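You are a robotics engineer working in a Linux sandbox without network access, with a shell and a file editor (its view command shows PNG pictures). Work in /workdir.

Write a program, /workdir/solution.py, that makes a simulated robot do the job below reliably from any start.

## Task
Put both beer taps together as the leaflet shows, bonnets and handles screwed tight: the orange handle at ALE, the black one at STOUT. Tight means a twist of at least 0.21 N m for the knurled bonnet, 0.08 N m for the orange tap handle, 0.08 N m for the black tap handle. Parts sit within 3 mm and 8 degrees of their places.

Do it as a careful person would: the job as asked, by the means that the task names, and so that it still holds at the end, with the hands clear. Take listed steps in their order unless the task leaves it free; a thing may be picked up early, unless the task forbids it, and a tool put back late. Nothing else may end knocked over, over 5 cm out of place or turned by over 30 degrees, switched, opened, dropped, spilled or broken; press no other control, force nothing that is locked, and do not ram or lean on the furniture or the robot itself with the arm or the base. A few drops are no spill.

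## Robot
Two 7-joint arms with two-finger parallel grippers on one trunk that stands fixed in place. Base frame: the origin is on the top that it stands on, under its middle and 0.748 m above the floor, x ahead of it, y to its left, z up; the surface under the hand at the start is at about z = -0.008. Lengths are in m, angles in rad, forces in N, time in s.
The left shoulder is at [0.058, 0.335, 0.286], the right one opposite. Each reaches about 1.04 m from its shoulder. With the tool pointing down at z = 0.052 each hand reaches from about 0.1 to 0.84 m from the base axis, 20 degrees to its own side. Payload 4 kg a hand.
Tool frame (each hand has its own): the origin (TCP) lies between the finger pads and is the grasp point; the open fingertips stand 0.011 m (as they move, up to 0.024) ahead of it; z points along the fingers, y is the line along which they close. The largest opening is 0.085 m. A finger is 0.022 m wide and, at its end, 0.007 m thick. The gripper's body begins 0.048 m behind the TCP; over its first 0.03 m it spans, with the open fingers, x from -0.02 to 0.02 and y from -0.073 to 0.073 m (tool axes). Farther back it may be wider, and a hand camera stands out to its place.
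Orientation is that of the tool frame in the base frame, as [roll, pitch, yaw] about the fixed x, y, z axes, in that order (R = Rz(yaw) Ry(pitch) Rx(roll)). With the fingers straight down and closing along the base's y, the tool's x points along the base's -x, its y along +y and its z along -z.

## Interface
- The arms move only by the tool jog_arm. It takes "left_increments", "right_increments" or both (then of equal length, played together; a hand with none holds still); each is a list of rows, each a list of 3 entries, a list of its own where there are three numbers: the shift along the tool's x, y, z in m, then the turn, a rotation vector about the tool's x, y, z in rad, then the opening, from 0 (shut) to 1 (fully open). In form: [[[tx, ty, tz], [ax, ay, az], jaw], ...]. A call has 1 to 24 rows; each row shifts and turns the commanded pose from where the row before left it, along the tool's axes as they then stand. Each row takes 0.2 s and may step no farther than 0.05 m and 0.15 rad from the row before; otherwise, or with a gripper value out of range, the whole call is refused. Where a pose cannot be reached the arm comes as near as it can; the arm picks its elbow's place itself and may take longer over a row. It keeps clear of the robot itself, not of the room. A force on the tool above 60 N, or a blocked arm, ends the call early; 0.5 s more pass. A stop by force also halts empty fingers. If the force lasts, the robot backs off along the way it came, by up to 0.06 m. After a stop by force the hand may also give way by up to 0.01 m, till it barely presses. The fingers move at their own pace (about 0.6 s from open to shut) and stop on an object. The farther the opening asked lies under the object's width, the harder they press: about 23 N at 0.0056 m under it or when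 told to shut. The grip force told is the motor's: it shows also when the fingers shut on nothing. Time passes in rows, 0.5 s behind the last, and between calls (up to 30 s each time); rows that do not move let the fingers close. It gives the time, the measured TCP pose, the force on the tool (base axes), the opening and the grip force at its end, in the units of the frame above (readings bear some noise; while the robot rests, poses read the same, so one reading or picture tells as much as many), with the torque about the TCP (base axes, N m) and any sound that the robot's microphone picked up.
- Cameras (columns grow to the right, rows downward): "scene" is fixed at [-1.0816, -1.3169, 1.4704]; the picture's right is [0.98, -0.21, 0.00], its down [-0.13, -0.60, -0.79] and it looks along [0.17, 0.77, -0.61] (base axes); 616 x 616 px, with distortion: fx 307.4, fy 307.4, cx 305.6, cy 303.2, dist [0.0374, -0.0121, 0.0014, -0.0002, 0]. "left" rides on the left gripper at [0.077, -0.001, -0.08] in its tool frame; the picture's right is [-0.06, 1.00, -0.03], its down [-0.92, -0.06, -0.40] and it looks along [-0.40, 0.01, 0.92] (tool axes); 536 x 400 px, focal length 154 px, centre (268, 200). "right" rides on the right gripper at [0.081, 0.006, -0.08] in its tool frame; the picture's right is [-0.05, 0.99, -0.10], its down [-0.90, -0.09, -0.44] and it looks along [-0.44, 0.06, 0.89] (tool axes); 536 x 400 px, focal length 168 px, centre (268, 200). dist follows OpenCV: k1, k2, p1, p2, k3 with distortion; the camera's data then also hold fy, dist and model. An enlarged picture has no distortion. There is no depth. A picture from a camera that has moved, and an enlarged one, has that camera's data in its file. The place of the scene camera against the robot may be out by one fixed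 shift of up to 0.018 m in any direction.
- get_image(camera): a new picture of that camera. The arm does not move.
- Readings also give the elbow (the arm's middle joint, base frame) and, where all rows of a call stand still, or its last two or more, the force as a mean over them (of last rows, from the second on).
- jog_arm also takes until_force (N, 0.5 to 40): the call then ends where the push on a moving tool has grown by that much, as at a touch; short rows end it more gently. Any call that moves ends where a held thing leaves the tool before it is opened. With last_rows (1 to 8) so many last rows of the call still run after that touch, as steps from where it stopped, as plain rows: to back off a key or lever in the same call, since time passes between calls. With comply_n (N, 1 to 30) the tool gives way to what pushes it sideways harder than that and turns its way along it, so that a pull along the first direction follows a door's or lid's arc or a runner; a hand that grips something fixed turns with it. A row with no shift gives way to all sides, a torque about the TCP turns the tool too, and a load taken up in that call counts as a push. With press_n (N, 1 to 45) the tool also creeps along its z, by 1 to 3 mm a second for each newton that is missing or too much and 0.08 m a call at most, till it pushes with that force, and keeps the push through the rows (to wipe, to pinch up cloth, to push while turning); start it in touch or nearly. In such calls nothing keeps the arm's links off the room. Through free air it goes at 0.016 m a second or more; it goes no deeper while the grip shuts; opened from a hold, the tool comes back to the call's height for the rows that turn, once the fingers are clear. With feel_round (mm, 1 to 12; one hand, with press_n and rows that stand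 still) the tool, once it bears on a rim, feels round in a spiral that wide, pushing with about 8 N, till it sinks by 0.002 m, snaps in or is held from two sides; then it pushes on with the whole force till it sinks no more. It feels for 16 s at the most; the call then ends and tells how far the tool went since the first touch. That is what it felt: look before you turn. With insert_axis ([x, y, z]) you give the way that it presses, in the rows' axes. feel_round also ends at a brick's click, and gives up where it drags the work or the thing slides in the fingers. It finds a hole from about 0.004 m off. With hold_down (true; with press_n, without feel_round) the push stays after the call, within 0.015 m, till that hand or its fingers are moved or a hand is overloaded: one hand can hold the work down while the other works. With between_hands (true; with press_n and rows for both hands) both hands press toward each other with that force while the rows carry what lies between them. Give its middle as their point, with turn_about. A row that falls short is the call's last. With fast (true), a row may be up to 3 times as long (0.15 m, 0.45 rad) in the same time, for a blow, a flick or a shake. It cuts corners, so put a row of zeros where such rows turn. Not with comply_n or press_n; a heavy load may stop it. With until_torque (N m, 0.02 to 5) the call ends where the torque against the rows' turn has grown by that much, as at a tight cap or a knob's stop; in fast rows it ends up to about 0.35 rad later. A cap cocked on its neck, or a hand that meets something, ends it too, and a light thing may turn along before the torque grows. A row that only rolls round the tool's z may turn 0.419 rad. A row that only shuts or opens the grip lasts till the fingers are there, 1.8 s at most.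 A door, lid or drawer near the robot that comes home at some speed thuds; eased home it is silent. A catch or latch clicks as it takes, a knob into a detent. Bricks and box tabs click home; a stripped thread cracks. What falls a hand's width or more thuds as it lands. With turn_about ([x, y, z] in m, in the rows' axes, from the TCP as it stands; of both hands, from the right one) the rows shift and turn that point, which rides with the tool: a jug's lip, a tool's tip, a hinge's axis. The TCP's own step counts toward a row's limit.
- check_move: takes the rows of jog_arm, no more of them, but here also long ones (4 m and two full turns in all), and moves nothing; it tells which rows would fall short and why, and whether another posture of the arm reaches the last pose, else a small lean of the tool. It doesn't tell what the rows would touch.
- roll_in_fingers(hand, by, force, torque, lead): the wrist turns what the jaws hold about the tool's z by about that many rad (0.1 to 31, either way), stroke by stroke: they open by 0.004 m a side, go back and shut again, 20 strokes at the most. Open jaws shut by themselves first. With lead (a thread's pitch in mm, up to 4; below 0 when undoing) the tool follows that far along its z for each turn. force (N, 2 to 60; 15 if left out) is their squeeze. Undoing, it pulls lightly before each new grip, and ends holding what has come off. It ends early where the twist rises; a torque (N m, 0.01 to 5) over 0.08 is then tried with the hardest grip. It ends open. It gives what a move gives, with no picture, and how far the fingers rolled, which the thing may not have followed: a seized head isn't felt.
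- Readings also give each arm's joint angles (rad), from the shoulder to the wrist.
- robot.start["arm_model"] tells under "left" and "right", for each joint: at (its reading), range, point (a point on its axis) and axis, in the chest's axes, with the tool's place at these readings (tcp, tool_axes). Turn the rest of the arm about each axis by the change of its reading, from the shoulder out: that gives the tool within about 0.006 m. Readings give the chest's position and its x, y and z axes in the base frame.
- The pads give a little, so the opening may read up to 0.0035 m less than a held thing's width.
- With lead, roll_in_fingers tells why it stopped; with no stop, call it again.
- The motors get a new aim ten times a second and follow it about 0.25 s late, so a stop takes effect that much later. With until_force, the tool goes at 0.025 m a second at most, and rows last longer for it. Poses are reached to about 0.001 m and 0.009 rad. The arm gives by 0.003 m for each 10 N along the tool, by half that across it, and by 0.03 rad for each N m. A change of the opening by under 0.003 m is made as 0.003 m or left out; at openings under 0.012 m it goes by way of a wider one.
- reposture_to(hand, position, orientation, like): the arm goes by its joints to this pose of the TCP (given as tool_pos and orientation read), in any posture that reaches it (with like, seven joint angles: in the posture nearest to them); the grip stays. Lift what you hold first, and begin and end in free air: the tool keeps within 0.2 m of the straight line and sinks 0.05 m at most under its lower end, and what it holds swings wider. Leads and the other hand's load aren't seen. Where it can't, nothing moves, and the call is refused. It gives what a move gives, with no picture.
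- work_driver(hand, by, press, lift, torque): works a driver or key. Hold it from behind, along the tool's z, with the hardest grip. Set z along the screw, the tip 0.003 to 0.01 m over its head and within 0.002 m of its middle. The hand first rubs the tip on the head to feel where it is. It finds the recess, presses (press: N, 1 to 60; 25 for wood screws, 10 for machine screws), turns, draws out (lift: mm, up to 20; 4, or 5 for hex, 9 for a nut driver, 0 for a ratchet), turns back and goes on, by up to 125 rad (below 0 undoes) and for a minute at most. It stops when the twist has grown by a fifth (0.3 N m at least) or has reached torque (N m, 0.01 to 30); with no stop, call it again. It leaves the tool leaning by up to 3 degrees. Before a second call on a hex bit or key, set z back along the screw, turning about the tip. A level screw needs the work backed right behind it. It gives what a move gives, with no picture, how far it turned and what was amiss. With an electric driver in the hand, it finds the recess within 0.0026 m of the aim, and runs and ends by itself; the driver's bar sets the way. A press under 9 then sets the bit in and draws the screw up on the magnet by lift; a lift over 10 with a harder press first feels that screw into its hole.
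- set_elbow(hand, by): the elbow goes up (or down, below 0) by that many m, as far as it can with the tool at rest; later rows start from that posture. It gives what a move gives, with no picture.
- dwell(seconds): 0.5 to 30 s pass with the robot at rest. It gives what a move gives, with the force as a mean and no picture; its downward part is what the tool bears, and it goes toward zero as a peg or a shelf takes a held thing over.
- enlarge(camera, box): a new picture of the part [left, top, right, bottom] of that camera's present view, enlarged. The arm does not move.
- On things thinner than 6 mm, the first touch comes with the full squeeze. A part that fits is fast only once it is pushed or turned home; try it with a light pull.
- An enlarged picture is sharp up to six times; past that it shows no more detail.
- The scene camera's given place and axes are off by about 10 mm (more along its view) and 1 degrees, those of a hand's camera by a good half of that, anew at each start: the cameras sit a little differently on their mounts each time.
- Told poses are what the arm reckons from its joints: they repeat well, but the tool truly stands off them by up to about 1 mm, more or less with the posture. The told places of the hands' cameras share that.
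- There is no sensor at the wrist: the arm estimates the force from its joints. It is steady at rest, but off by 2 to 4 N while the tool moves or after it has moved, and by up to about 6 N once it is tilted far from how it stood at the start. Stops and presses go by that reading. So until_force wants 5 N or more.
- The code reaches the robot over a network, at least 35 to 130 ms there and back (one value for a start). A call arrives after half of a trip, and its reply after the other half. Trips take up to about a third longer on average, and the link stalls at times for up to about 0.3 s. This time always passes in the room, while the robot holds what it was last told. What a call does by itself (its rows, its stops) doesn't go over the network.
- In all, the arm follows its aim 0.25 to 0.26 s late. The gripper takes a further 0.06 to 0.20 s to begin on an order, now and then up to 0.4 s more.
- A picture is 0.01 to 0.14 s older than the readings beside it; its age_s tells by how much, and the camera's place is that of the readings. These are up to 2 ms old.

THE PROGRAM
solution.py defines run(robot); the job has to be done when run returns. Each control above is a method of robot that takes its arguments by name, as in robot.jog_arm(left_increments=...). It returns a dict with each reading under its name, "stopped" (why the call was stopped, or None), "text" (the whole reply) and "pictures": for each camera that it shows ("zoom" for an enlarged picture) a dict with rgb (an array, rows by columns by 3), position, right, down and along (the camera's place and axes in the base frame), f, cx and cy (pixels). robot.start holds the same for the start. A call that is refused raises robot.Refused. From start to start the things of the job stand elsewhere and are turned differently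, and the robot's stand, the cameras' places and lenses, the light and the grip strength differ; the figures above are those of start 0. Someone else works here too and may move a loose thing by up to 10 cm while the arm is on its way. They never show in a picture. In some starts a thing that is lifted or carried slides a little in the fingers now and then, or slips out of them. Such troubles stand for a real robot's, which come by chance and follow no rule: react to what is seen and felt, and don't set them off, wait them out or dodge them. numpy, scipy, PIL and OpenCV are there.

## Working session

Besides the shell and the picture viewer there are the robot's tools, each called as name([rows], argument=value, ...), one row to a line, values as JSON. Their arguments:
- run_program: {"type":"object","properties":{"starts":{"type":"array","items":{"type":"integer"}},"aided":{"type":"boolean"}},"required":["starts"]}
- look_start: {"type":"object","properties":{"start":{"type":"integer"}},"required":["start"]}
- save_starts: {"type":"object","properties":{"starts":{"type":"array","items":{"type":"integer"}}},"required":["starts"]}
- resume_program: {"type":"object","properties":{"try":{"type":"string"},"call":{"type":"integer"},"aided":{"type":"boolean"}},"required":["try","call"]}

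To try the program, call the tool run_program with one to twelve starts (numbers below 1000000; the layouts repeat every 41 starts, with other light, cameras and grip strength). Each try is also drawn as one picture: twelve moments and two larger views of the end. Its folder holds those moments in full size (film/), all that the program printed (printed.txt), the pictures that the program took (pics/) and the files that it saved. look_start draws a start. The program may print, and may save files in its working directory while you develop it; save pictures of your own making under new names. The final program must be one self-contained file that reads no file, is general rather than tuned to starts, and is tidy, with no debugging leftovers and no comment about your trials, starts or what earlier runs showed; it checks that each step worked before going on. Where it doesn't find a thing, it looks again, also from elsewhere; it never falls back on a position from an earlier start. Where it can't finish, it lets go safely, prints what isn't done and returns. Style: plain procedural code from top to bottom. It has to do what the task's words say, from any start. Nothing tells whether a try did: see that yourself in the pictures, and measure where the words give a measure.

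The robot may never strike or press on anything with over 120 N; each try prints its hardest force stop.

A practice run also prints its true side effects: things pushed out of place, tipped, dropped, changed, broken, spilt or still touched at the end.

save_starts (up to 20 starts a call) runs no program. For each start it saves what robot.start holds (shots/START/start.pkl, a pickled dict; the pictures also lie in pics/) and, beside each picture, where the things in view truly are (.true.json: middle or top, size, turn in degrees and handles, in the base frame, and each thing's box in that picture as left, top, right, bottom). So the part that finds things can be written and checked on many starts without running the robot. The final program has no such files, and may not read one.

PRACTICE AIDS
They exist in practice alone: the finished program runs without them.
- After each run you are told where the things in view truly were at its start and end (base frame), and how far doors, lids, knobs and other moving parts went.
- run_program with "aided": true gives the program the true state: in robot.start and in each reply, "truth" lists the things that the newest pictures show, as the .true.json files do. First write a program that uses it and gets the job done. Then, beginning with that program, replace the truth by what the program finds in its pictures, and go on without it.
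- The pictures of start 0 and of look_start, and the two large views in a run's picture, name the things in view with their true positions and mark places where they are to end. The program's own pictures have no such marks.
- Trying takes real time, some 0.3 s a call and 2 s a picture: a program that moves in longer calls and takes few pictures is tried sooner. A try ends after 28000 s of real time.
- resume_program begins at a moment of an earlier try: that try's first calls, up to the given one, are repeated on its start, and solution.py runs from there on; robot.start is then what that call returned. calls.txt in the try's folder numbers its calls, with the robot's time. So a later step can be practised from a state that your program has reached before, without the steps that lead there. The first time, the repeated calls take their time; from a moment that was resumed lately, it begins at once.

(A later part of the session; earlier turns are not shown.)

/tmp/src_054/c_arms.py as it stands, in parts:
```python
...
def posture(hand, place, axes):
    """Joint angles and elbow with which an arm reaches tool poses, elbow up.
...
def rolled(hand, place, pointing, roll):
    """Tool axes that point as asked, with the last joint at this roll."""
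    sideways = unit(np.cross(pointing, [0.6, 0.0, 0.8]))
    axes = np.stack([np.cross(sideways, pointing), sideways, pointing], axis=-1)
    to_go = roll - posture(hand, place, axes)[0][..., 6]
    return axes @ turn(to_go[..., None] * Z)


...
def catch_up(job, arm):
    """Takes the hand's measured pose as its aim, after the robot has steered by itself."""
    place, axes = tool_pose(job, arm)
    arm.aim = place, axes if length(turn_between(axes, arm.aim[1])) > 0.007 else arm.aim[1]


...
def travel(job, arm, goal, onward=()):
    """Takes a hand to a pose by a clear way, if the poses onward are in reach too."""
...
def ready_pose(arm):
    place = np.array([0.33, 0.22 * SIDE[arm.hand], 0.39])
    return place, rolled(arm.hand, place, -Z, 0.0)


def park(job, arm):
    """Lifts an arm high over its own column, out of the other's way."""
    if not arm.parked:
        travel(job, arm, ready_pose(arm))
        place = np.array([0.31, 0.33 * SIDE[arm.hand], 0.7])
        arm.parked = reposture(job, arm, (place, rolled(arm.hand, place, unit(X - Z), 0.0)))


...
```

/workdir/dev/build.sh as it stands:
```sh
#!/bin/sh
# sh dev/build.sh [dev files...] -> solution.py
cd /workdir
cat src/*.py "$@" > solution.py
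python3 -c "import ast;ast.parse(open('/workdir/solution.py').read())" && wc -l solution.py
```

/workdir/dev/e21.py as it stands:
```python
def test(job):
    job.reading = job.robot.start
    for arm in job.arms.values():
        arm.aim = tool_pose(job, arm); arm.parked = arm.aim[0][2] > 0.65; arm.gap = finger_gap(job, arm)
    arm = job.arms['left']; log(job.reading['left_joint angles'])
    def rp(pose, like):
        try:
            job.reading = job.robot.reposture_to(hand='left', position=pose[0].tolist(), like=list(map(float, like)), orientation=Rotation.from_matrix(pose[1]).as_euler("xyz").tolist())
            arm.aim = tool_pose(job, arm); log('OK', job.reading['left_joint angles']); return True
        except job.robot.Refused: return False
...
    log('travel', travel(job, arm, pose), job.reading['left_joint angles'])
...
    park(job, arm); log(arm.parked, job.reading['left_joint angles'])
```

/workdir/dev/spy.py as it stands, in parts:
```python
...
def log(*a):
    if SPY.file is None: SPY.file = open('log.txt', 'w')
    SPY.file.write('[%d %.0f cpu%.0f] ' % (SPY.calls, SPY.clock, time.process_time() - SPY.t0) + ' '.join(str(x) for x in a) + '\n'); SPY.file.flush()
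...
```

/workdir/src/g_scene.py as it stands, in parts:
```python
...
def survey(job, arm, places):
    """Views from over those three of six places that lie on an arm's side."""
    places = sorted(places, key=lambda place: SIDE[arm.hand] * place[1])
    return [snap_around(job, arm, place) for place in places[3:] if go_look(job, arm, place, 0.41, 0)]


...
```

resume_program(try="056_start410", call=641)

```text
start 410: the program ran to its end; ended at 1030 s after 23 calls; force stops 0; side effects: none; picture: runs/058_start410/film.png
truly, at the start (base frame, m): tap lever middle [0.409, 0.261, 0.029], turned 68.0 degrees; bearing washer middle [0.357, 0.292, 0.02], turned -117.0 degrees; brass collar middle [0.294, 0.327, -0.003], turned 1.0 degrees; tap lever middle [0.374, -0.293, 0.029], turned 78.0 degrees; bearing washer middle [0.317, -0.271, 0.02], turned -116.0 degrees; brass collar middle [0.344, -0.057, -0.003], turned -145.0 degrees; knurled bonnet middle [0.185, 0.22, 0.0], turned -23.0 degrees; orange tap handle middle [0.503, -0.368, 0.004], turned -4.0 degrees; knurled bonnet middle [0.151, -0.272, 0.0], turned -36.0 degrees; black tap handle middle [0.444, 0.143, 0.004], turned -170.0 degrees; tap leaflet middle [0.571, -0.06, 0.126], turned -97.0 degrees; drying board middle [0.364, 0.23, 0.007], turned -112.0 degrees; drying board middle [0.335, -0.331, 0.007], turned -102.0 degrees
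truly, at the end (base frame, m): brass collar middle [0.263, 0.001, 0.095], turned -14.0 degrees; tap lever middle [0.263, 0.001, 0.085], turned 85.0 degrees; brass collar middle [0.433, 0.027, 0.001], turned -97.0 degrees; knurled bonnet middle [0.263, 0.001, 0.081], turned -169.0 degrees; orange tap handle middle [0.503, -0.368, 0.004], turned -4.0 degrees; black tap handle middle [0.444, 0.143, 0.004], turned -170.0 degrees; drying board middle [0.364, 0.23, 0.007], turned -112.0 degrees
```

```bash
cd /workdir && sed -E "s/'orientation': \[[^]]*\]//g; s/ F \[.*(el[0-9]+).*/ \1/" runs/058_start410/log.txt | cut -c1-230
```

```text
[492 0 cpu0] [-3.081, 0.068, 2.927, 1.655, -0.017, 1.555, 0.112]
[494 1018 cpu0]   . jog_arm {'left_increments': 8} p [0.3002, 0.0991, 0.3896] el1
[494 1018 cpu0] travel True [-2.864, -0.035, 2.704, 1.564, 0.017, 1.546, 0.049]
[495 1018 cpu0]   REFUSED reposture_to {'hand': 'left', 'position': [0.3, 0.1, 0.39], 'like': [0.764, 0.043, 0.0, 1.549, -0.0, 1.549, 0.0], } it found no way there; nothing moved
[496 1018 cpu0]   REFUSED reposture_to {'hand': 'left', 'position': [0.33, 0.22, 0.39], 'like': [0.387, -0.054, -0.0, 1.645, 0.0, 1.55, 0.0], } it found no way there; nothing moved
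[498 1020 cpu0]   . jog_arm {'left_increments': 7} p [0.3, -0.0008, 0.3897] el3
[498 1020 cpu0] travel True [-2.672, -0.246, 2.576, 1.351, 0.133, 1.585, -0.079]
[499 1020 cpu0]   REFUSED reposture_to {'hand': 'left', 'position': [0.3, 0.0, 0.39], 'like': [0.942, 0.225, 0.0, 1.335, 0.0, 1.582, 0.0], } it found no way there; nothing moved
[500 1020 cpu0]   REFUSED reposture_to {'hand': 'left', 'position': [0.33, 0.22, 0.39], 'like': [0.387, -0.054, -0.0, 1.645, 0.0, 1.55, 0.0], } it found no way there; nothing moved
[502 1022 cpu0]   . jog_arm {'left_increments': 7} p [0.3798, -0.0508, 0.3893] el5
[502 1022 cpu0] travel True [-2.601, -0.487, 2.595, 1.021, 0.248, 1.691, -0.127]
[503 1022 cpu0]   REFUSED reposture_to {'hand': 'left', 'position': [0.38, -0.05, 0.39], 'like': [0.871, 0.454, 0.0, 1.004, -0.0, 1.684, 0.0], } it found no way there; nothing moved
[504 1022 cpu0]   REFUSED reposture_to {'hand': 'left', 'position': [0.33, 0.22, 0.39], 'like': [0.387, -0.054, -0.0, 1.645, 0.0, 1.55, 0.0], } it found no way there; nothing moved
[506 1025 cpu0]   . jog_arm {'left_increments': 8} p [0.2497, -0.1001, 0.3895] el5
[506 1025 cpu0] travel True [-2.4, -0.421, 2.517, 1.136, 0.244, 1.655, -0.148]
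[507 1025 cpu0]   REFUSED reposture_to {'hand': 'left', 'position': [0.25, -0.1, 0.39], 'like': [1.155, 0.381, 0.0, 1.116, 0.0, 1.645, 0.0], } it found no way there; nothing moved
[508 1025 cpu0]   REFUSED reposture_to {'hand': 'left', 'position': [0.33, 0.22, 0.39], 'like': [0.387, -0.054, -0.0, 1.645, 0.0, 1.55, 0.0], } it found no way there; nothing moved
[509 1027 cpu0]   . set_elbow {'hand': 'left', 'by': 0.1} p [0.2497, -0.1001, 0.3896] el1
[511 1030 cpu0]   . jog_arm {'left_increments': 13} p [0.33, 0.2192, 0.3899] el2
[512 1030 cpu0]   REFUSED reposture_to {'hand': 'left', 'position': [0.31, 0.33, 0.7], 'like': [-0.0, -0.402, -0.0, 1.075, 0.0, 1.683, 0.0], } it found no way there; nothing moved
[513 1030 cpu0]   check left hand would fall short: row 6, 7, 8, 9, 10 (row 6: joint 1, 3 at its end (1 is at the shoulder); short by 0.039 m and 0.105 rad; another posture of the arm reaches the last pose)
[514 1030 cpu0]   check left hand would fall short: row 6, 7, 8, 9, 10 (row 6: joint 1, 3 at its end (1 is at the shoulder); short by 0.04 m and 0.105 rad; another posture of the arm reaches the last pose)
[515 1030 cpu0]   check left hand would fall short: row 7, 8, 9, 10, 11 (row 7: joint 1, 3 at its end (1 is at the shoulder); short by 0.027 m and 0.07 rad; another posture of the arm reaches the last pose)
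[515 1030 cpu0] False [-2.923, 0.061, 3.06, 1.653, -0.002, 1.546, 0.091]
[515 1030 cpu0] CHECKPOINT 515 end
```

```bash
cd /workdir; python3 - <<'E'
s=open('dev/e21.py').read()
s=s[:s.index("    for place in")]+'''    place = np.array((0.42, 0.12, 0.39)); pose = place, rolled('left', place, -Z, 0.0)
    log('travel', travel(job, arm, pose), job.reading['left_joint angles'])
    for k in range(4):
        job.reading = job.robot.set_elbow(hand='left', by=-0.04); catch_up(job, arm)
        log('elbow', job.reading['left_joint angles'], job.reading['left_elbow'])
        if rp(ready_pose(arm), posture('left', *ready_pose(arm))[0]): break
    park(job, arm); log(arm.parked, job.reading['left_joint angles'])
'''
open('dev/e21.py','w').write(s)
E
sh dev/build.sh dev/spy.py dev/_state.py dev/e21.py
```

```text
2166 solution.py
```

resume_program(try="056_start410", call=641)

```text
start 410: the program ran to its end; ended at 1024 s after 16 calls; force stops 0; side effects: none; picture: runs/059_start410/film.png
truly, at the start (base frame, m): tap lever middle [0.409, 0.261, 0.029], turned 68.0 degrees; bearing washer middle [0.357, 0.292, 0.02], turned -117.0 degrees; brass collar middle [0.294, 0.327, -0.003], turned 1.0 degrees; tap lever middle [0.374, -0.293, 0.029], turned 78.0 degrees; bearing washer middle [0.317, -0.271, 0.02], turned -116.0 degrees; brass collar middle [0.344, -0.057, -0.003], turned -145.0 degrees; knurled bonnet middle [0.185, 0.22, 0.0], turned -23.0 degrees; orange tap handle middle [0.503, -0.368, 0.004], turned -4.0 degrees; knurled bonnet middle [0.151, -0.272, 0.0], turned -36.0 degrees; black tap handle middle [0.444, 0.143, 0.004], turned -170.0 degrees; tap leaflet middle [0.571, -0.06, 0.126], turned -97.0 degrees; drying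 board middle [0.364, 0.23, 0.007], turned -112.0 degrees; drying board middle [0.335, -0.331, 0.007], turned -102.0 degrees
truly, at the end (base frame, m): brass collar middle [0.263, 0.001, 0.095], turned -14.0 degrees; tap lever middle [0.263, 0.001, 0.085], turned 85.0 degrees; brass collar middle [0.433, 0.027, 0.001], turned -97.0 degrees; knurled bonnet middle [0.263, 0.001, 0.081], turned -169.0 degrees; orange tap handle middle [0.503, -0.368, 0.004], turned -4.0 degrees; black tap handle middle [0.444, 0.143, 0.004], turned -170.0 degrees; drying board middle [0.364, 0.23, 0.007], turned -112.0 degrees
```

```bash
cd /workdir && sed -E "s/'orientation': \[[^]]*\]//g; s/ F \[.*(el[0-9]+).*/ \1/" runs/059_start410/log.txt | cut -c1-230
```

```text
[492 0 cpu0] [-3.081, 0.068, 2.927, 1.655, -0.017, 1.555, 0.112]
[494 1018 cpu0]   . jog_arm {'left_increments': 8} p [0.4199, 0.1192, 0.39] el1
[494 1018 cpu0] travel True [-2.923, -0.253, 2.794, 1.316, 0.086, 1.588, -0.031]
[495 1019 cpu0]   . set_elbow {'hand': 'left', 'by': -0.04} p [0.4199, 0.1192, 0.3901] el1
[495 1019 cpu0] elbow [-2.923, -0.251, 2.794, 1.316, 0.086, 1.588, -0.031] [0.1561, 0.2899, 0.694]
[496 1019 cpu0]   REFUSED reposture_to {'hand': 'left', 'position': [0.33, 0.22, 0.39], 'like': [0.387, -0.054, -0.0, 1.645, 0.0, 1.55, 0.0], } it found no way there; nothing moved
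[497 1020 cpu0]   . set_elbow {'hand': 'left', 'by': -0.04} p [0.4199, 0.1192, 0.39] el1
[497 1020 cpu0] elbow [-2.923, -0.251, 2.794, 1.316, 0.086, 1.588, -0.031] [0.157, 0.2902, 0.6939]
[498 1020 cpu0]   REFUSED reposture_to {'hand': 'left', 'position': [0.33, 0.22, 0.39], 'like': [0.387, -0.054, -0.0, 1.645, 0.0, 1.55, 0.0], } it found no way there; nothing moved
[499 1021 cpu0]   . set_elbow {'hand': 'left', 'by': -0.04} p [0.4199, 0.1192, 0.39] el1
[499 1021 cpu0] elbow [-2.923, -0.251, 2.794, 1.316, 0.086, 1.588, -0.031] [0.157, 0.2902, 0.6939]
[500 1021 cpu0]   REFUSED reposture_to {'hand': 'left', 'position': [0.33, 0.22, 0.39], 'like': [0.387, -0.054, -0.0, 1.645, 0.0, 1.55, 0.0], } it found no way there; nothing moved
[501 1022 cpu0]   . set_elbow {'hand': 'left', 'by': -0.04} p [0.4199, 0.1192, 0.39] el1
[501 1022 cpu0] elbow [-2.923, -0.251, 2.794, 1.316, 0.086, 1.588, -0.031] [0.157, 0.2902, 0.6939]
[502 1022 cpu0]   REFUSED reposture_to {'hand': 'left', 'position': [0.33, 0.22, 0.39], 'like': [0.387, -0.054, -0.0, 1.645, 0.0, 1.55, 0.0], } it found no way there; nothing moved
[504 1024 cpu0]   . jog_arm {'left_increments': 8} p [0.3301, 0.22, 0.3899] el3
[505 1024 cpu0]   REFUSED reposture_to {'hand': 'left', 'position': [0.31, 0.33, 0.7], 'like': [-0.0, -0.402, -0.0, 1.075, 0.0, 1.683, 0.0], } it found no way there; nothing moved
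[506 1024 cpu0]   check left hand would fall short: row 6, 7, 8, 9, 10 (row 6: joint 1, 3 at its end (1 is at the shoulder); short by 0.039 m and 0.105 rad; another posture of the arm reaches the last pose)
[507 1024 cpu0]   check left hand would fall short: row 6, 7, 8, 9, 10 (row 6: joint 1, 3 at its end (1 is at the shoulder); short by 0.04 m and 0.105 rad; another posture of the arm reaches the last pose)
[508 1024 cpu0]   check left hand would fall short: row 7, 8, 9, 10, 11 (row 7: joint 1, 3 at its end (1 is at the shoulder); short by 0.028 m and 0.07 rad; another posture of the arm reaches the last pose)
[508 1024 cpu0] False [-3.081, 0.065, 2.923, 1.655, -0.016, 1.552, 0.112]
[508 1024 cpu0] CHECKPOINT 508 end
```

```bash
cd /workdir && ls src dev && wc -l src/*
```

```text
dev:
_left.py
_max.py
_state.py
build.sh
c1.py
c2.py
c3.py
drop.py
e.py
e1.py
e2.py
e20.py
e21.py
e3.py
e4.py
e5.py
e6.py
e7.py
e8.py
e9.py
ed.py
fresh.py
full.py
g.py
good_042.py
lab.py
learn.py
lib0.py
loads.pkl
log.sh
map_101.pkl
map_102.pkl
map_104.pkl
map_111.pkl
map_112.pkl
map_114.pkl
map_118.pkl
map_119.pkl
map_121.pkl
map_82.pkl
map_83.pkl
map_85.pkl
map_86.pkl
map_90.pkl
mos.py
mpics.py
near.py
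off.py
one.py
par.sh
pics.py
q.py
q1.py
q2.py
qcal.py
qcol.py
qfind.py
qfing.py
qline.py
qload.py
qlost.py
qplan.py
qprep.py
qstuck.py
qsurvey.py
rises.py
scores.py
spy.py
state.py
sum.sh
t1.py
t2.py
t3.py
t4.py
t5.py
tune.py
util.py
x0.py

src:
a_head.py
b_shapes.py
c_arms.py
d_vision.py
e_look.py
f_find.py
g_scene.py
h_grip.py
i_fit.py
y_job.py
  131 src/a_head.py
  245 src/b_shapes.py
  283 src/c_arms.py
  170 src/d_vision.py
   85 src/e_look.py
  283 src/f_find.py
  170 src/g_scene.py
  436 src/h_grip.py
  222 src/i_fit.py
   55 src/y_job.py
 2080 total
```

```bash
cd /workdir && cat src/a_head.py src/c_arms.py
```

```text
"""Puts two beer taps together: levers, washers, bonnets, collars, then handles.

Things are found by fitting their outlines to the edges in the hand cameras'
pictures. Lengths are in m unless a table says mm; a pose is (position, axes).
"""
from functools import lru_cache
from itertools import islice, product
from types import SimpleNamespace as Record

import cv2
import numpy as np
from scipy.fft import fft2, ifft2
from scipy.optimize import least_squares
from scipy.spatial.transform import Rotation

MM = 0.001
X, Y, Z = np.eye(3)
HANDS = ("left", "right")
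SIDE = {"left": 1, "right": -1}
OTHER = {"left": "right", "right": "left"}
DOWN = np.diag([-1.0, 1.0, -1.0])
WIDEST = 0.085


# ---------------------------------------------------------------- geometry

def unit(v):
    return v / np.maximum(np.linalg.norm(v, axis=-1, keepdims=True), 1e-12)


def length(v):
    return np.linalg.norm(v, axis=-1)


def turn(vector):
    return Rotation.from_rotvec(vector).as_matrix()


def turn_between(axes, other):
    """The rotation vector, in the first axes, that leads to the other axes."""
    return Rotation.from_matrix(axes.T @ other).as_rotvec()


def angle(a, b):
    return np.arctan2(length(np.cross(a, b)), np.sum(a * b, axis=-1))


def angle_about(axis, a, b):
    return np.arctan2(np.sum(np.cross(a, b) * axis, axis=-1), np.sum(a * b, axis=-1))


def swing(a, b):
    """The shortest rotation from one direction to another."""
    axis = np.cross(a, b)
    if length(axis) < 1e-9:
        axis = np.cross(a, X if abs(a[0]) < 0.9 else Y)
    return turn(unit(axis) * angle(a, b))


def compose(a, b):
    return a[0] + a[1] @ b[0], a[1] @ b[1]


def invert(a):
    return -a[1].T @ a[0], a[1].T


def shifted(pose, by):
    return pose[0] + by, pose[1]


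def placed(thing, pose):
    return Record(**{**vars(thing), "pose": pose})


def among(thing, things):
    return any(thing is other for other in things)


def box(pose, low, high, size=MM):
    """A solid is (middle, axes, half sizes, whether it is a cylinder)."""
    low, high = np.array(low) * size, np.array(high) * size
    return pose[0] + pose[1] @ (low + high) / 2, pose[1], np.abs(high - low) / 2, False


def rod(pose, start, end, radius, size=MM):
    a, b = (pose[0] + pose[1] @ np.array(p) * size for p in (start, end))
    half = np.array([radius * size, radius * size, length(b - a) / 2])
    return (a + b) / 2, swing(Z, unit(b - a)), half, True


def distance(solids, points, limit=0.03):
    """Signed distance from each point to the nearest solid, up to a limit."""
    flat = points.reshape(-1, 3)
    best = np.full(len(flat), limit)
    low, high = flat.min(axis=0, initial=9), flat.max(axis=0, initial=-9)
    for middle, axes, half, is_round in solids:
        extent = np.abs(axes) @ half + limit
        if np.any(middle + extent < low) or np.any(middle - extent > high):
            continue
        near = np.flatnonzero(np.abs(flat[:, 2] - middle[2]) < extent[2])
        for k in (0, 1):
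            near = near[np.abs(flat[near, k] - middle[k]) < extent[k]]
        local = np.abs((flat[near] - middle) @ axes)
        out = local - half
        if is_round:
            out[:, 0] = np.hypot(local[:, 0], local[:, 1]) - half[0]
            out[:, 1] = -1
        found = length(np.maximum(out, 0)) + np.minimum(out.max(axis=1), 0)
        best[near] = np.minimum(best[near], found)
    return best.reshape(points.shape[:-1])


def hidden(solids, eye, points):
    """For each point, whether a solid lies between it and the eye."""
    if not solids:
        return np.zeros(len(points), bool)
    middle, axes, half, is_round = (np.array(column) for column in zip(*solids))
    start = np.einsum("si,sij->sj", eye - middle, axes)[:, None]
    ray = (points - eye) @ axes + 1e-12
    a, b = (-half[:, None] - start) / ray, (half[:, None] - start) / ray
    enter, leave = np.minimum(a, b).max(axis=2), np.maximum(a, b).min(axis=2)
    square = np.sum(ray[..., :2] ** 2, axis=2)
    nearest = -np.sum(ray[..., :2] * start[..., :2], axis=2) / square
    chord = nearest ** 2 - (np.sum(start[..., :2] ** 2, axis=2) - half[:, :1] ** 2) / square
    chord = np.where(is_round[:, None], np.sqrt(np.maximum(chord, 0)), np.inf)
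    enter, leave = np.maximum(enter, nearest - chord), np.minimum(leave, nearest + chord)
    short_of = 1 - 3 * MM / length(points - eye)
    return np.any((enter > 0) & (enter < np.minimum(leave, short_of)), axis=0)


# ---------------------------------------------------------------- the arms

UPPER_ARM, FOREARM, WRIST_TO_TCP = 0.4208, 0.3143, 0.3095


def shoulder(hand):
    return np.array([0.06, 0.33 * SIDE[hand], 0.2858])


def posture(hand, place, axes):
    """Joint angles and elbow with which an arm reaches tool poses, elbow up.

    The angles are those of the left arm; the right one's rolling joints read negated.
    """
    pointing = axes[..., 2]
    span = place - WRIST_TO_TCP * pointing - shoulder(hand)
    far = np.clip(length(span), 0.12, UPPER_ARM + FOREARM - 1e-6)
    out = unit(span * [1, 1, 0])
    lean = angle(span, Z) - np.arccos((UPPER_ARM ** 2 + far ** 2 - FOREARM ** 2) / (2 * UPPER_ARM * far))
    upper = np.sin(lean)[..., None] * out + np.cos(lean)[..., None] * Z
    fore = unit(span - UPPER_ARM * upper)
    hinge = unit(np.cross(fore, pointing))
    joints = [-np.arctan2(out[..., 1], out[..., 0]), lean, 0 * lean, angle(upper, fore),
              angle_about(fore, np.cross(Z, out), hinge), angle(fore, pointing),
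              angle_about(pointing, hinge, -axes[..., 1])]
    return np.stack(joints, axis=-1), shoulder(hand) + UPPER_ARM * upper


def slack(hand, place, axes):
    """How far, in rad, the arm stays from its nearest joint stop at tool poses."""
    joints = posture(hand, place, axes)[0]
    low = np.array([-2.4, -1.5, -1.0, 0.4, -2.6, 0.12, -3.1])
    high = np.array([2.4, 2.1, 1.0, 2.53, 2.6, 2.02, 3.1])
    return np.minimum(joints - low, high - joints).min(axis=-1)


def rolled(hand, place, pointing, roll):
    """Tool axes that point as asked, with the last joint at this roll."""
    sideways = unit(np.cross(pointing, [0.6, 0.0, 0.8]))
    axes = np.stack([np.cross(sideways, pointing), sideways, pointing], axis=-1)
    to_go = roll - posture(hand, place, axes)[0][..., 6]
    return axes @ turn(to_go[..., None] * Z)


def tool_pose(job, arm):
    return (np.array(job.reading[arm.hand + "_tool_pos"]),
            Rotation.from_euler("xyz", job.reading[arm.hand + "_orientation"]).as_matrix())


def finger_gap(job, arm):
    return job.reading[arm.hand + "_finger_gap"]


def wrist_roll(job, arm):
    return SIDE[arm.hand] * job.reading[arm.hand + "_joint angles"][6]


def carried(job, arm):
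    """The part in a hand, with its pose in the base frame."""
    return placed(arm.load, compose(tool_pose(job, arm), arm.load.pose))


def arm_solids(job, arm):
    pose = tool_pose(job, arm)
    elbow = np.array(job.reading[arm.hand + "_elbow"])
    wrist = pose[0] - WRIST_TO_TCP * pose[1][:, 2]
    links = [rod(BASE, a, b + 0.05 * unit(b - a), 0.055, 1)
             for a, b in ((shoulder(arm.hand), elbow), (elbow, wrist))]
    return links + hand_solids(pose, finger_gap(job, arm))


def scenery(job, but=None):
    things = [thing for thing in job.things if thing is not but]
    return job.fixed + [solid for thing in things for solid in solids_of(thing)]


def obstacles(job, arm, but=None):
    return scenery(job, but) + job.keep_out + arm_solids(job, job.arms[OTHER[arm.hand]])


def clearance(hand, solids, places, axes, gap, load=None):
    """Least distance from the hand, its load and the forearm to the solids, for each pose."""
    balls = hand_balls(gap)
    if load:
        middles, radius = spine(load)
        balls = np.vstack([balls, np.column_stack([middles, np.full(len(middles), radius)])])
    points = places[:, None] + balls[:, :3] @ axes.transpose(0, 2, 1)
    wrist = places[:, None] - np.linspace(0.125, WRIST_TO_TCP, 7)[:, None] * axes[:, None, :, 2]
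    elbow = posture(hand, places, axes)[1][:, None]
    forearm = wrist[:, -1:] + np.linspace(0, 1, 8)[:, None] * (elbow - wrist[:, -1:])
    return np.hstack([distance(solids, points, 0.04) - balls[:, 3], distance(solids, wrist, 0.07) - 0.044,
                      distance(solids, forearm, 0.085) - 0.058]).min(axis=1)


def stacked(poses):
    return np.array([pose[0] for pose in poses]), np.array([pose[1] for pose in poses])


def straight(start, goal, step=0.045):
    """Poses, a row apart, on the straight way from one pose to another."""
    turning = turn_between(start[1], goal[1])
    count = int(max(length(goal[0] - start[0]) / step, length(turning) / 0.14)) + 1
    return [(start[0] + t * (goal[0] - start[0]), start[1] @ turn(t * turning))
            for t in np.arange(1, count + 1) / count]


def rows_for(arm, poses):
    opening = float(np.clip(arm.gap / WIDEST, 0, 1))
    return [[(a[1].T @ (b[0] - a[0])).tolist(), turn_between(a[1], b[1]).tolist(), opening]
            for a, b in zip([arm.aim] + poses, poses)]


def catch_up(job, arm):
    """Takes the hand's measured pose as its aim, after the robot has steered by itself."""
    place, axes = tool_pose(job, arm)
    arm.aim = place, axes if length(turn_between(axes, arm.aim[1])) > 0.007 else arm.aim[1]


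def jog(job, arm, poses, **options):
    """Takes a hand through poses that lie a row apart. Tells why it stopped early, if it did."""
    for first in range(0, len(poses), 24):
        some = poses[first:first + 24]
        job.reading = job.robot.jog_arm(**{arm.hand + "_increments": rows_for(arm, some)}, **options)
        arm.aim, reached = some[-1], tool_pose(job, arm)
        short = (length(reached[0] - arm.aim[0]) > 8 * MM
                 or length(turn_between(reached[1], arm.aim[1])) > 0.05)
        if short or job.reading["stopped"] or "press_n" in options:
            catch_up(job, arm)
        if job.reading["stopped"] or (short and "press_n" not in options):
            return job.reading["stopped"] or "fell short"
    return None


def move(job, arm, goal, step=0.045, **options):
    return jog(job, arm, straight(arm.aim, goal, step) + [goal], **options)


def settle(job, arm, goal, tip=BASE[0], **options):
    """Eases a hand to a pose and takes out what a tip on it misses its place by."""
    catch_up(job, arm)
    stop = move(job, arm, goal, 0.008, **options)
    for _ in range(3):
        place, axes = tool_pose(job, arm)
        miss = place + axes @ tip - goal[0] - goal[1] @ tip
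        if stop or length(miss) < 0.45 * MM:
            break
        arm.aim = shifted(goal, miss)
        stop = move(job, arm, goal)
    return stop


def set_gap(job, arm, gap):
    arm.gap = gap
    jog(job, arm, [arm.aim] * 2)


def crossing(job, arm, start, goal, curved):
    """Poses from one pose to another on which neither wrist nor elbow meets its stop; None if one would."""
    t = np.linspace(0, 1, 400)[:, None]
    places = start[0] + t * (goal[0] - start[0])
    if curved:
        out = (places - shoulder(arm.hand)) * [1, 1, 0]
        radius = length(out[0]) + t * (length(out[-1]) - length(out[0]))
        places += unit(out) * (radius + curved * np.sin(np.pi * t)) - out
    first, last = (posture(arm.hand, *pose)[0][6] for pose in (start, goal))
    first += 2 * np.pi * round((wrist_roll(job, arm) - first) / (2 * np.pi))
    pointing = unit(start[1][:, 2] + t * (goal[1][:, 2] - start[1][:, 2]))
    axes = rolled(arm.hand, places, pointing, first + t[:, 0] * (last - first))
    twists = Rotation.from_matrix(axes[:-1].transpose(0, 2, 1) @ axes[1:]).magnitude()
    rows = np.maximum(length(np.diff(places, axis=0)) / 0.04, twists / 0.12)
    total = np.cumsum(rows)
    marks = np.linspace(0, total[-1], int(total[-1]) + 2)[1:-1]
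    poses = [(places[k], axes[k]) for k in np.searchsorted(total, marks)] + [goal]
    bends = posture(arm.hand, *stacked(poses))[0][:, 3]
    return poses if rows.max() < 0.24 and bends.min() > 0.38 and bends.max() < 2.52 else None


def lifted(hand, pose, height):
    """A pose raised to a height, and drawn in where the arm is too short for that."""
    place = pose[0] + max(height - pose[0][2], 0) * Z
    span = place - WRIST_TO_TCP * pose[1][:, 2] - shoulder(hand)
    too_far = length(span[:2]) - np.sqrt(max(0.717 ** 2 - span[2] ** 2, 0))
    return place - max(too_far, 0) * unit(span * [1, 1, 0]), pose[1]


def side_step(room, pose):
    """The pose beside another from which a hand can rise most freely."""
    def tightness(shift):
        way = [shifted(pose, t * shift) for t in steps] + [shifted(pose, shift + 0.15 * t * Z) for t in steps]
        return np.sum(np.maximum(1 - room(way) / 0.016, 0) ** 4) + length(shift)

    steps = np.linspace(0.1, 1, 10)
    shifts = [aside + up * far * Z for far in (0.015, 0.035, 0.07) for aside in circle(far, 0, 12)[0] for up in (0, 1)]
    return shifted(pose, min([0 * Z] + shifts, key=tightness))


def routes(job, arm, goal):
    """Ways to a pose, up, across and down, that clear everything: the lowest first, then those with side steps."""
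    def room(poses):
        return clearance(arm.hand, solids, *stacked(poses), max(arm.gap, finger_gap(job, arm)), arm.load)

    def least_room(poses):
        return room([pose for a, b in zip(poses, poses[1:]) for pose in straight(a, b, 0.01)]).min()

    solids = obstacles(job, arm)
    at_ends = room([arm.aim, goal]).min() - 1.5 * MM
    for stepping, margin in ((False, 5 * MM), (True, 2 * MM)):
        start, end = (side_step(room, pose) if stepping else pose for pose in (arm.aim, goal))
        for height in np.arange(np.clip(min(start[0][2], end[0][2]), 0.1, 0.5), 0.56, 0.045):
            up, over = lifted(arm.hand, start, height), lifted(arm.hand, end, height)
            if min(least_room([arm.aim, start, up]), least_room([over, end, goal])) < min(at_ends, margin):
                continue
            for curved in (0, 0.001, 0.08, -0.08):
                across = crossing(job, arm, up, over, curved)
                if across and least_room([up] + across) > 12 * MM:
                    way = straight(start, up) + across + straight(over, end)
                    yield straight(arm.aim, start, 0.008) + way + straight(end, goal, 0.008) if stepping else way


def can_follow(job, arm, poses):
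    every = -(-len(poses) // 22)
    rows = rows_for(arm, poses[:-2][::every] + poses[-2:])
    try:
        return "fall short" not in job.robot.check_move(**{arm.hand + "_increments": rows})["text"]
    except job.robot.Refused:
        return False


def raise_elbow(job, arm):
    """Brings an elbow that has wandered aside back to the top, where the plans expect it."""
    if length(posture(arm.hand, *tool_pose(job, arm))[1] - job.reading[arm.hand + "_elbow"]) > 0.05:
        try:
            job.reading = job.robot.set_elbow(hand=arm.hand, by=0.1)
        except job.robot.Refused:
            return
        catch_up(job, arm)


def travel(job, arm, goal, onward=()):
    """Takes a hand to a pose by a clear way, if the poses onward are in reach too."""
    raise_elbow(job, arm)
    for poses in islice(routes(job, arm, goal), 3):
        if can_follow(job, arm, poses + list(onward)):
            return not jog(job, arm, poses + [goal] * 2)
    return False


def reposture(job, arm, pose):
    """Goes to a pose by the joints, into the posture with the elbow up."""
    like = posture(arm.hand, *pose)[0] * np.resize([SIDE[arm.hand], 1], 7)
    try:
        job.reading = job.robot.reposture_to(
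            hand=arm.hand, position=pose[0].tolist(), like=like.tolist(),
            orientation=Rotation.from_matrix(pose[1]).as_euler("xyz").tolist())
    except job.robot.Refused:
        return travel(job, arm, pose)
    arm.aim = tool_pose(job, arm)
    return not job.reading["stopped"]


def ready_pose(arm):
    place = np.array([0.33, 0.22 * SIDE[arm.hand], 0.39])
    return place, rolled(arm.hand, place, -Z, 0.0)


def park(job, arm):
    """Lifts an arm high over its own column, out of the other's way."""
    if not arm.parked:
        travel(job, arm, ready_pose(arm))
        place = np.array([0.31, 0.33 * SIDE[arm.hand], 0.7])
        arm.parked = reposture(job, arm, (place, rolled(arm.hand, place, unit(X - Z), 0.0)))


def wake(job, arm):
    if arm.parked:
        arm.parked = not reposture(job, arm, ready_pose(arm))


def use(job, arm):
    park(job, job.arms[OTHER[arm.hand]])
    wake(job, arm)
```

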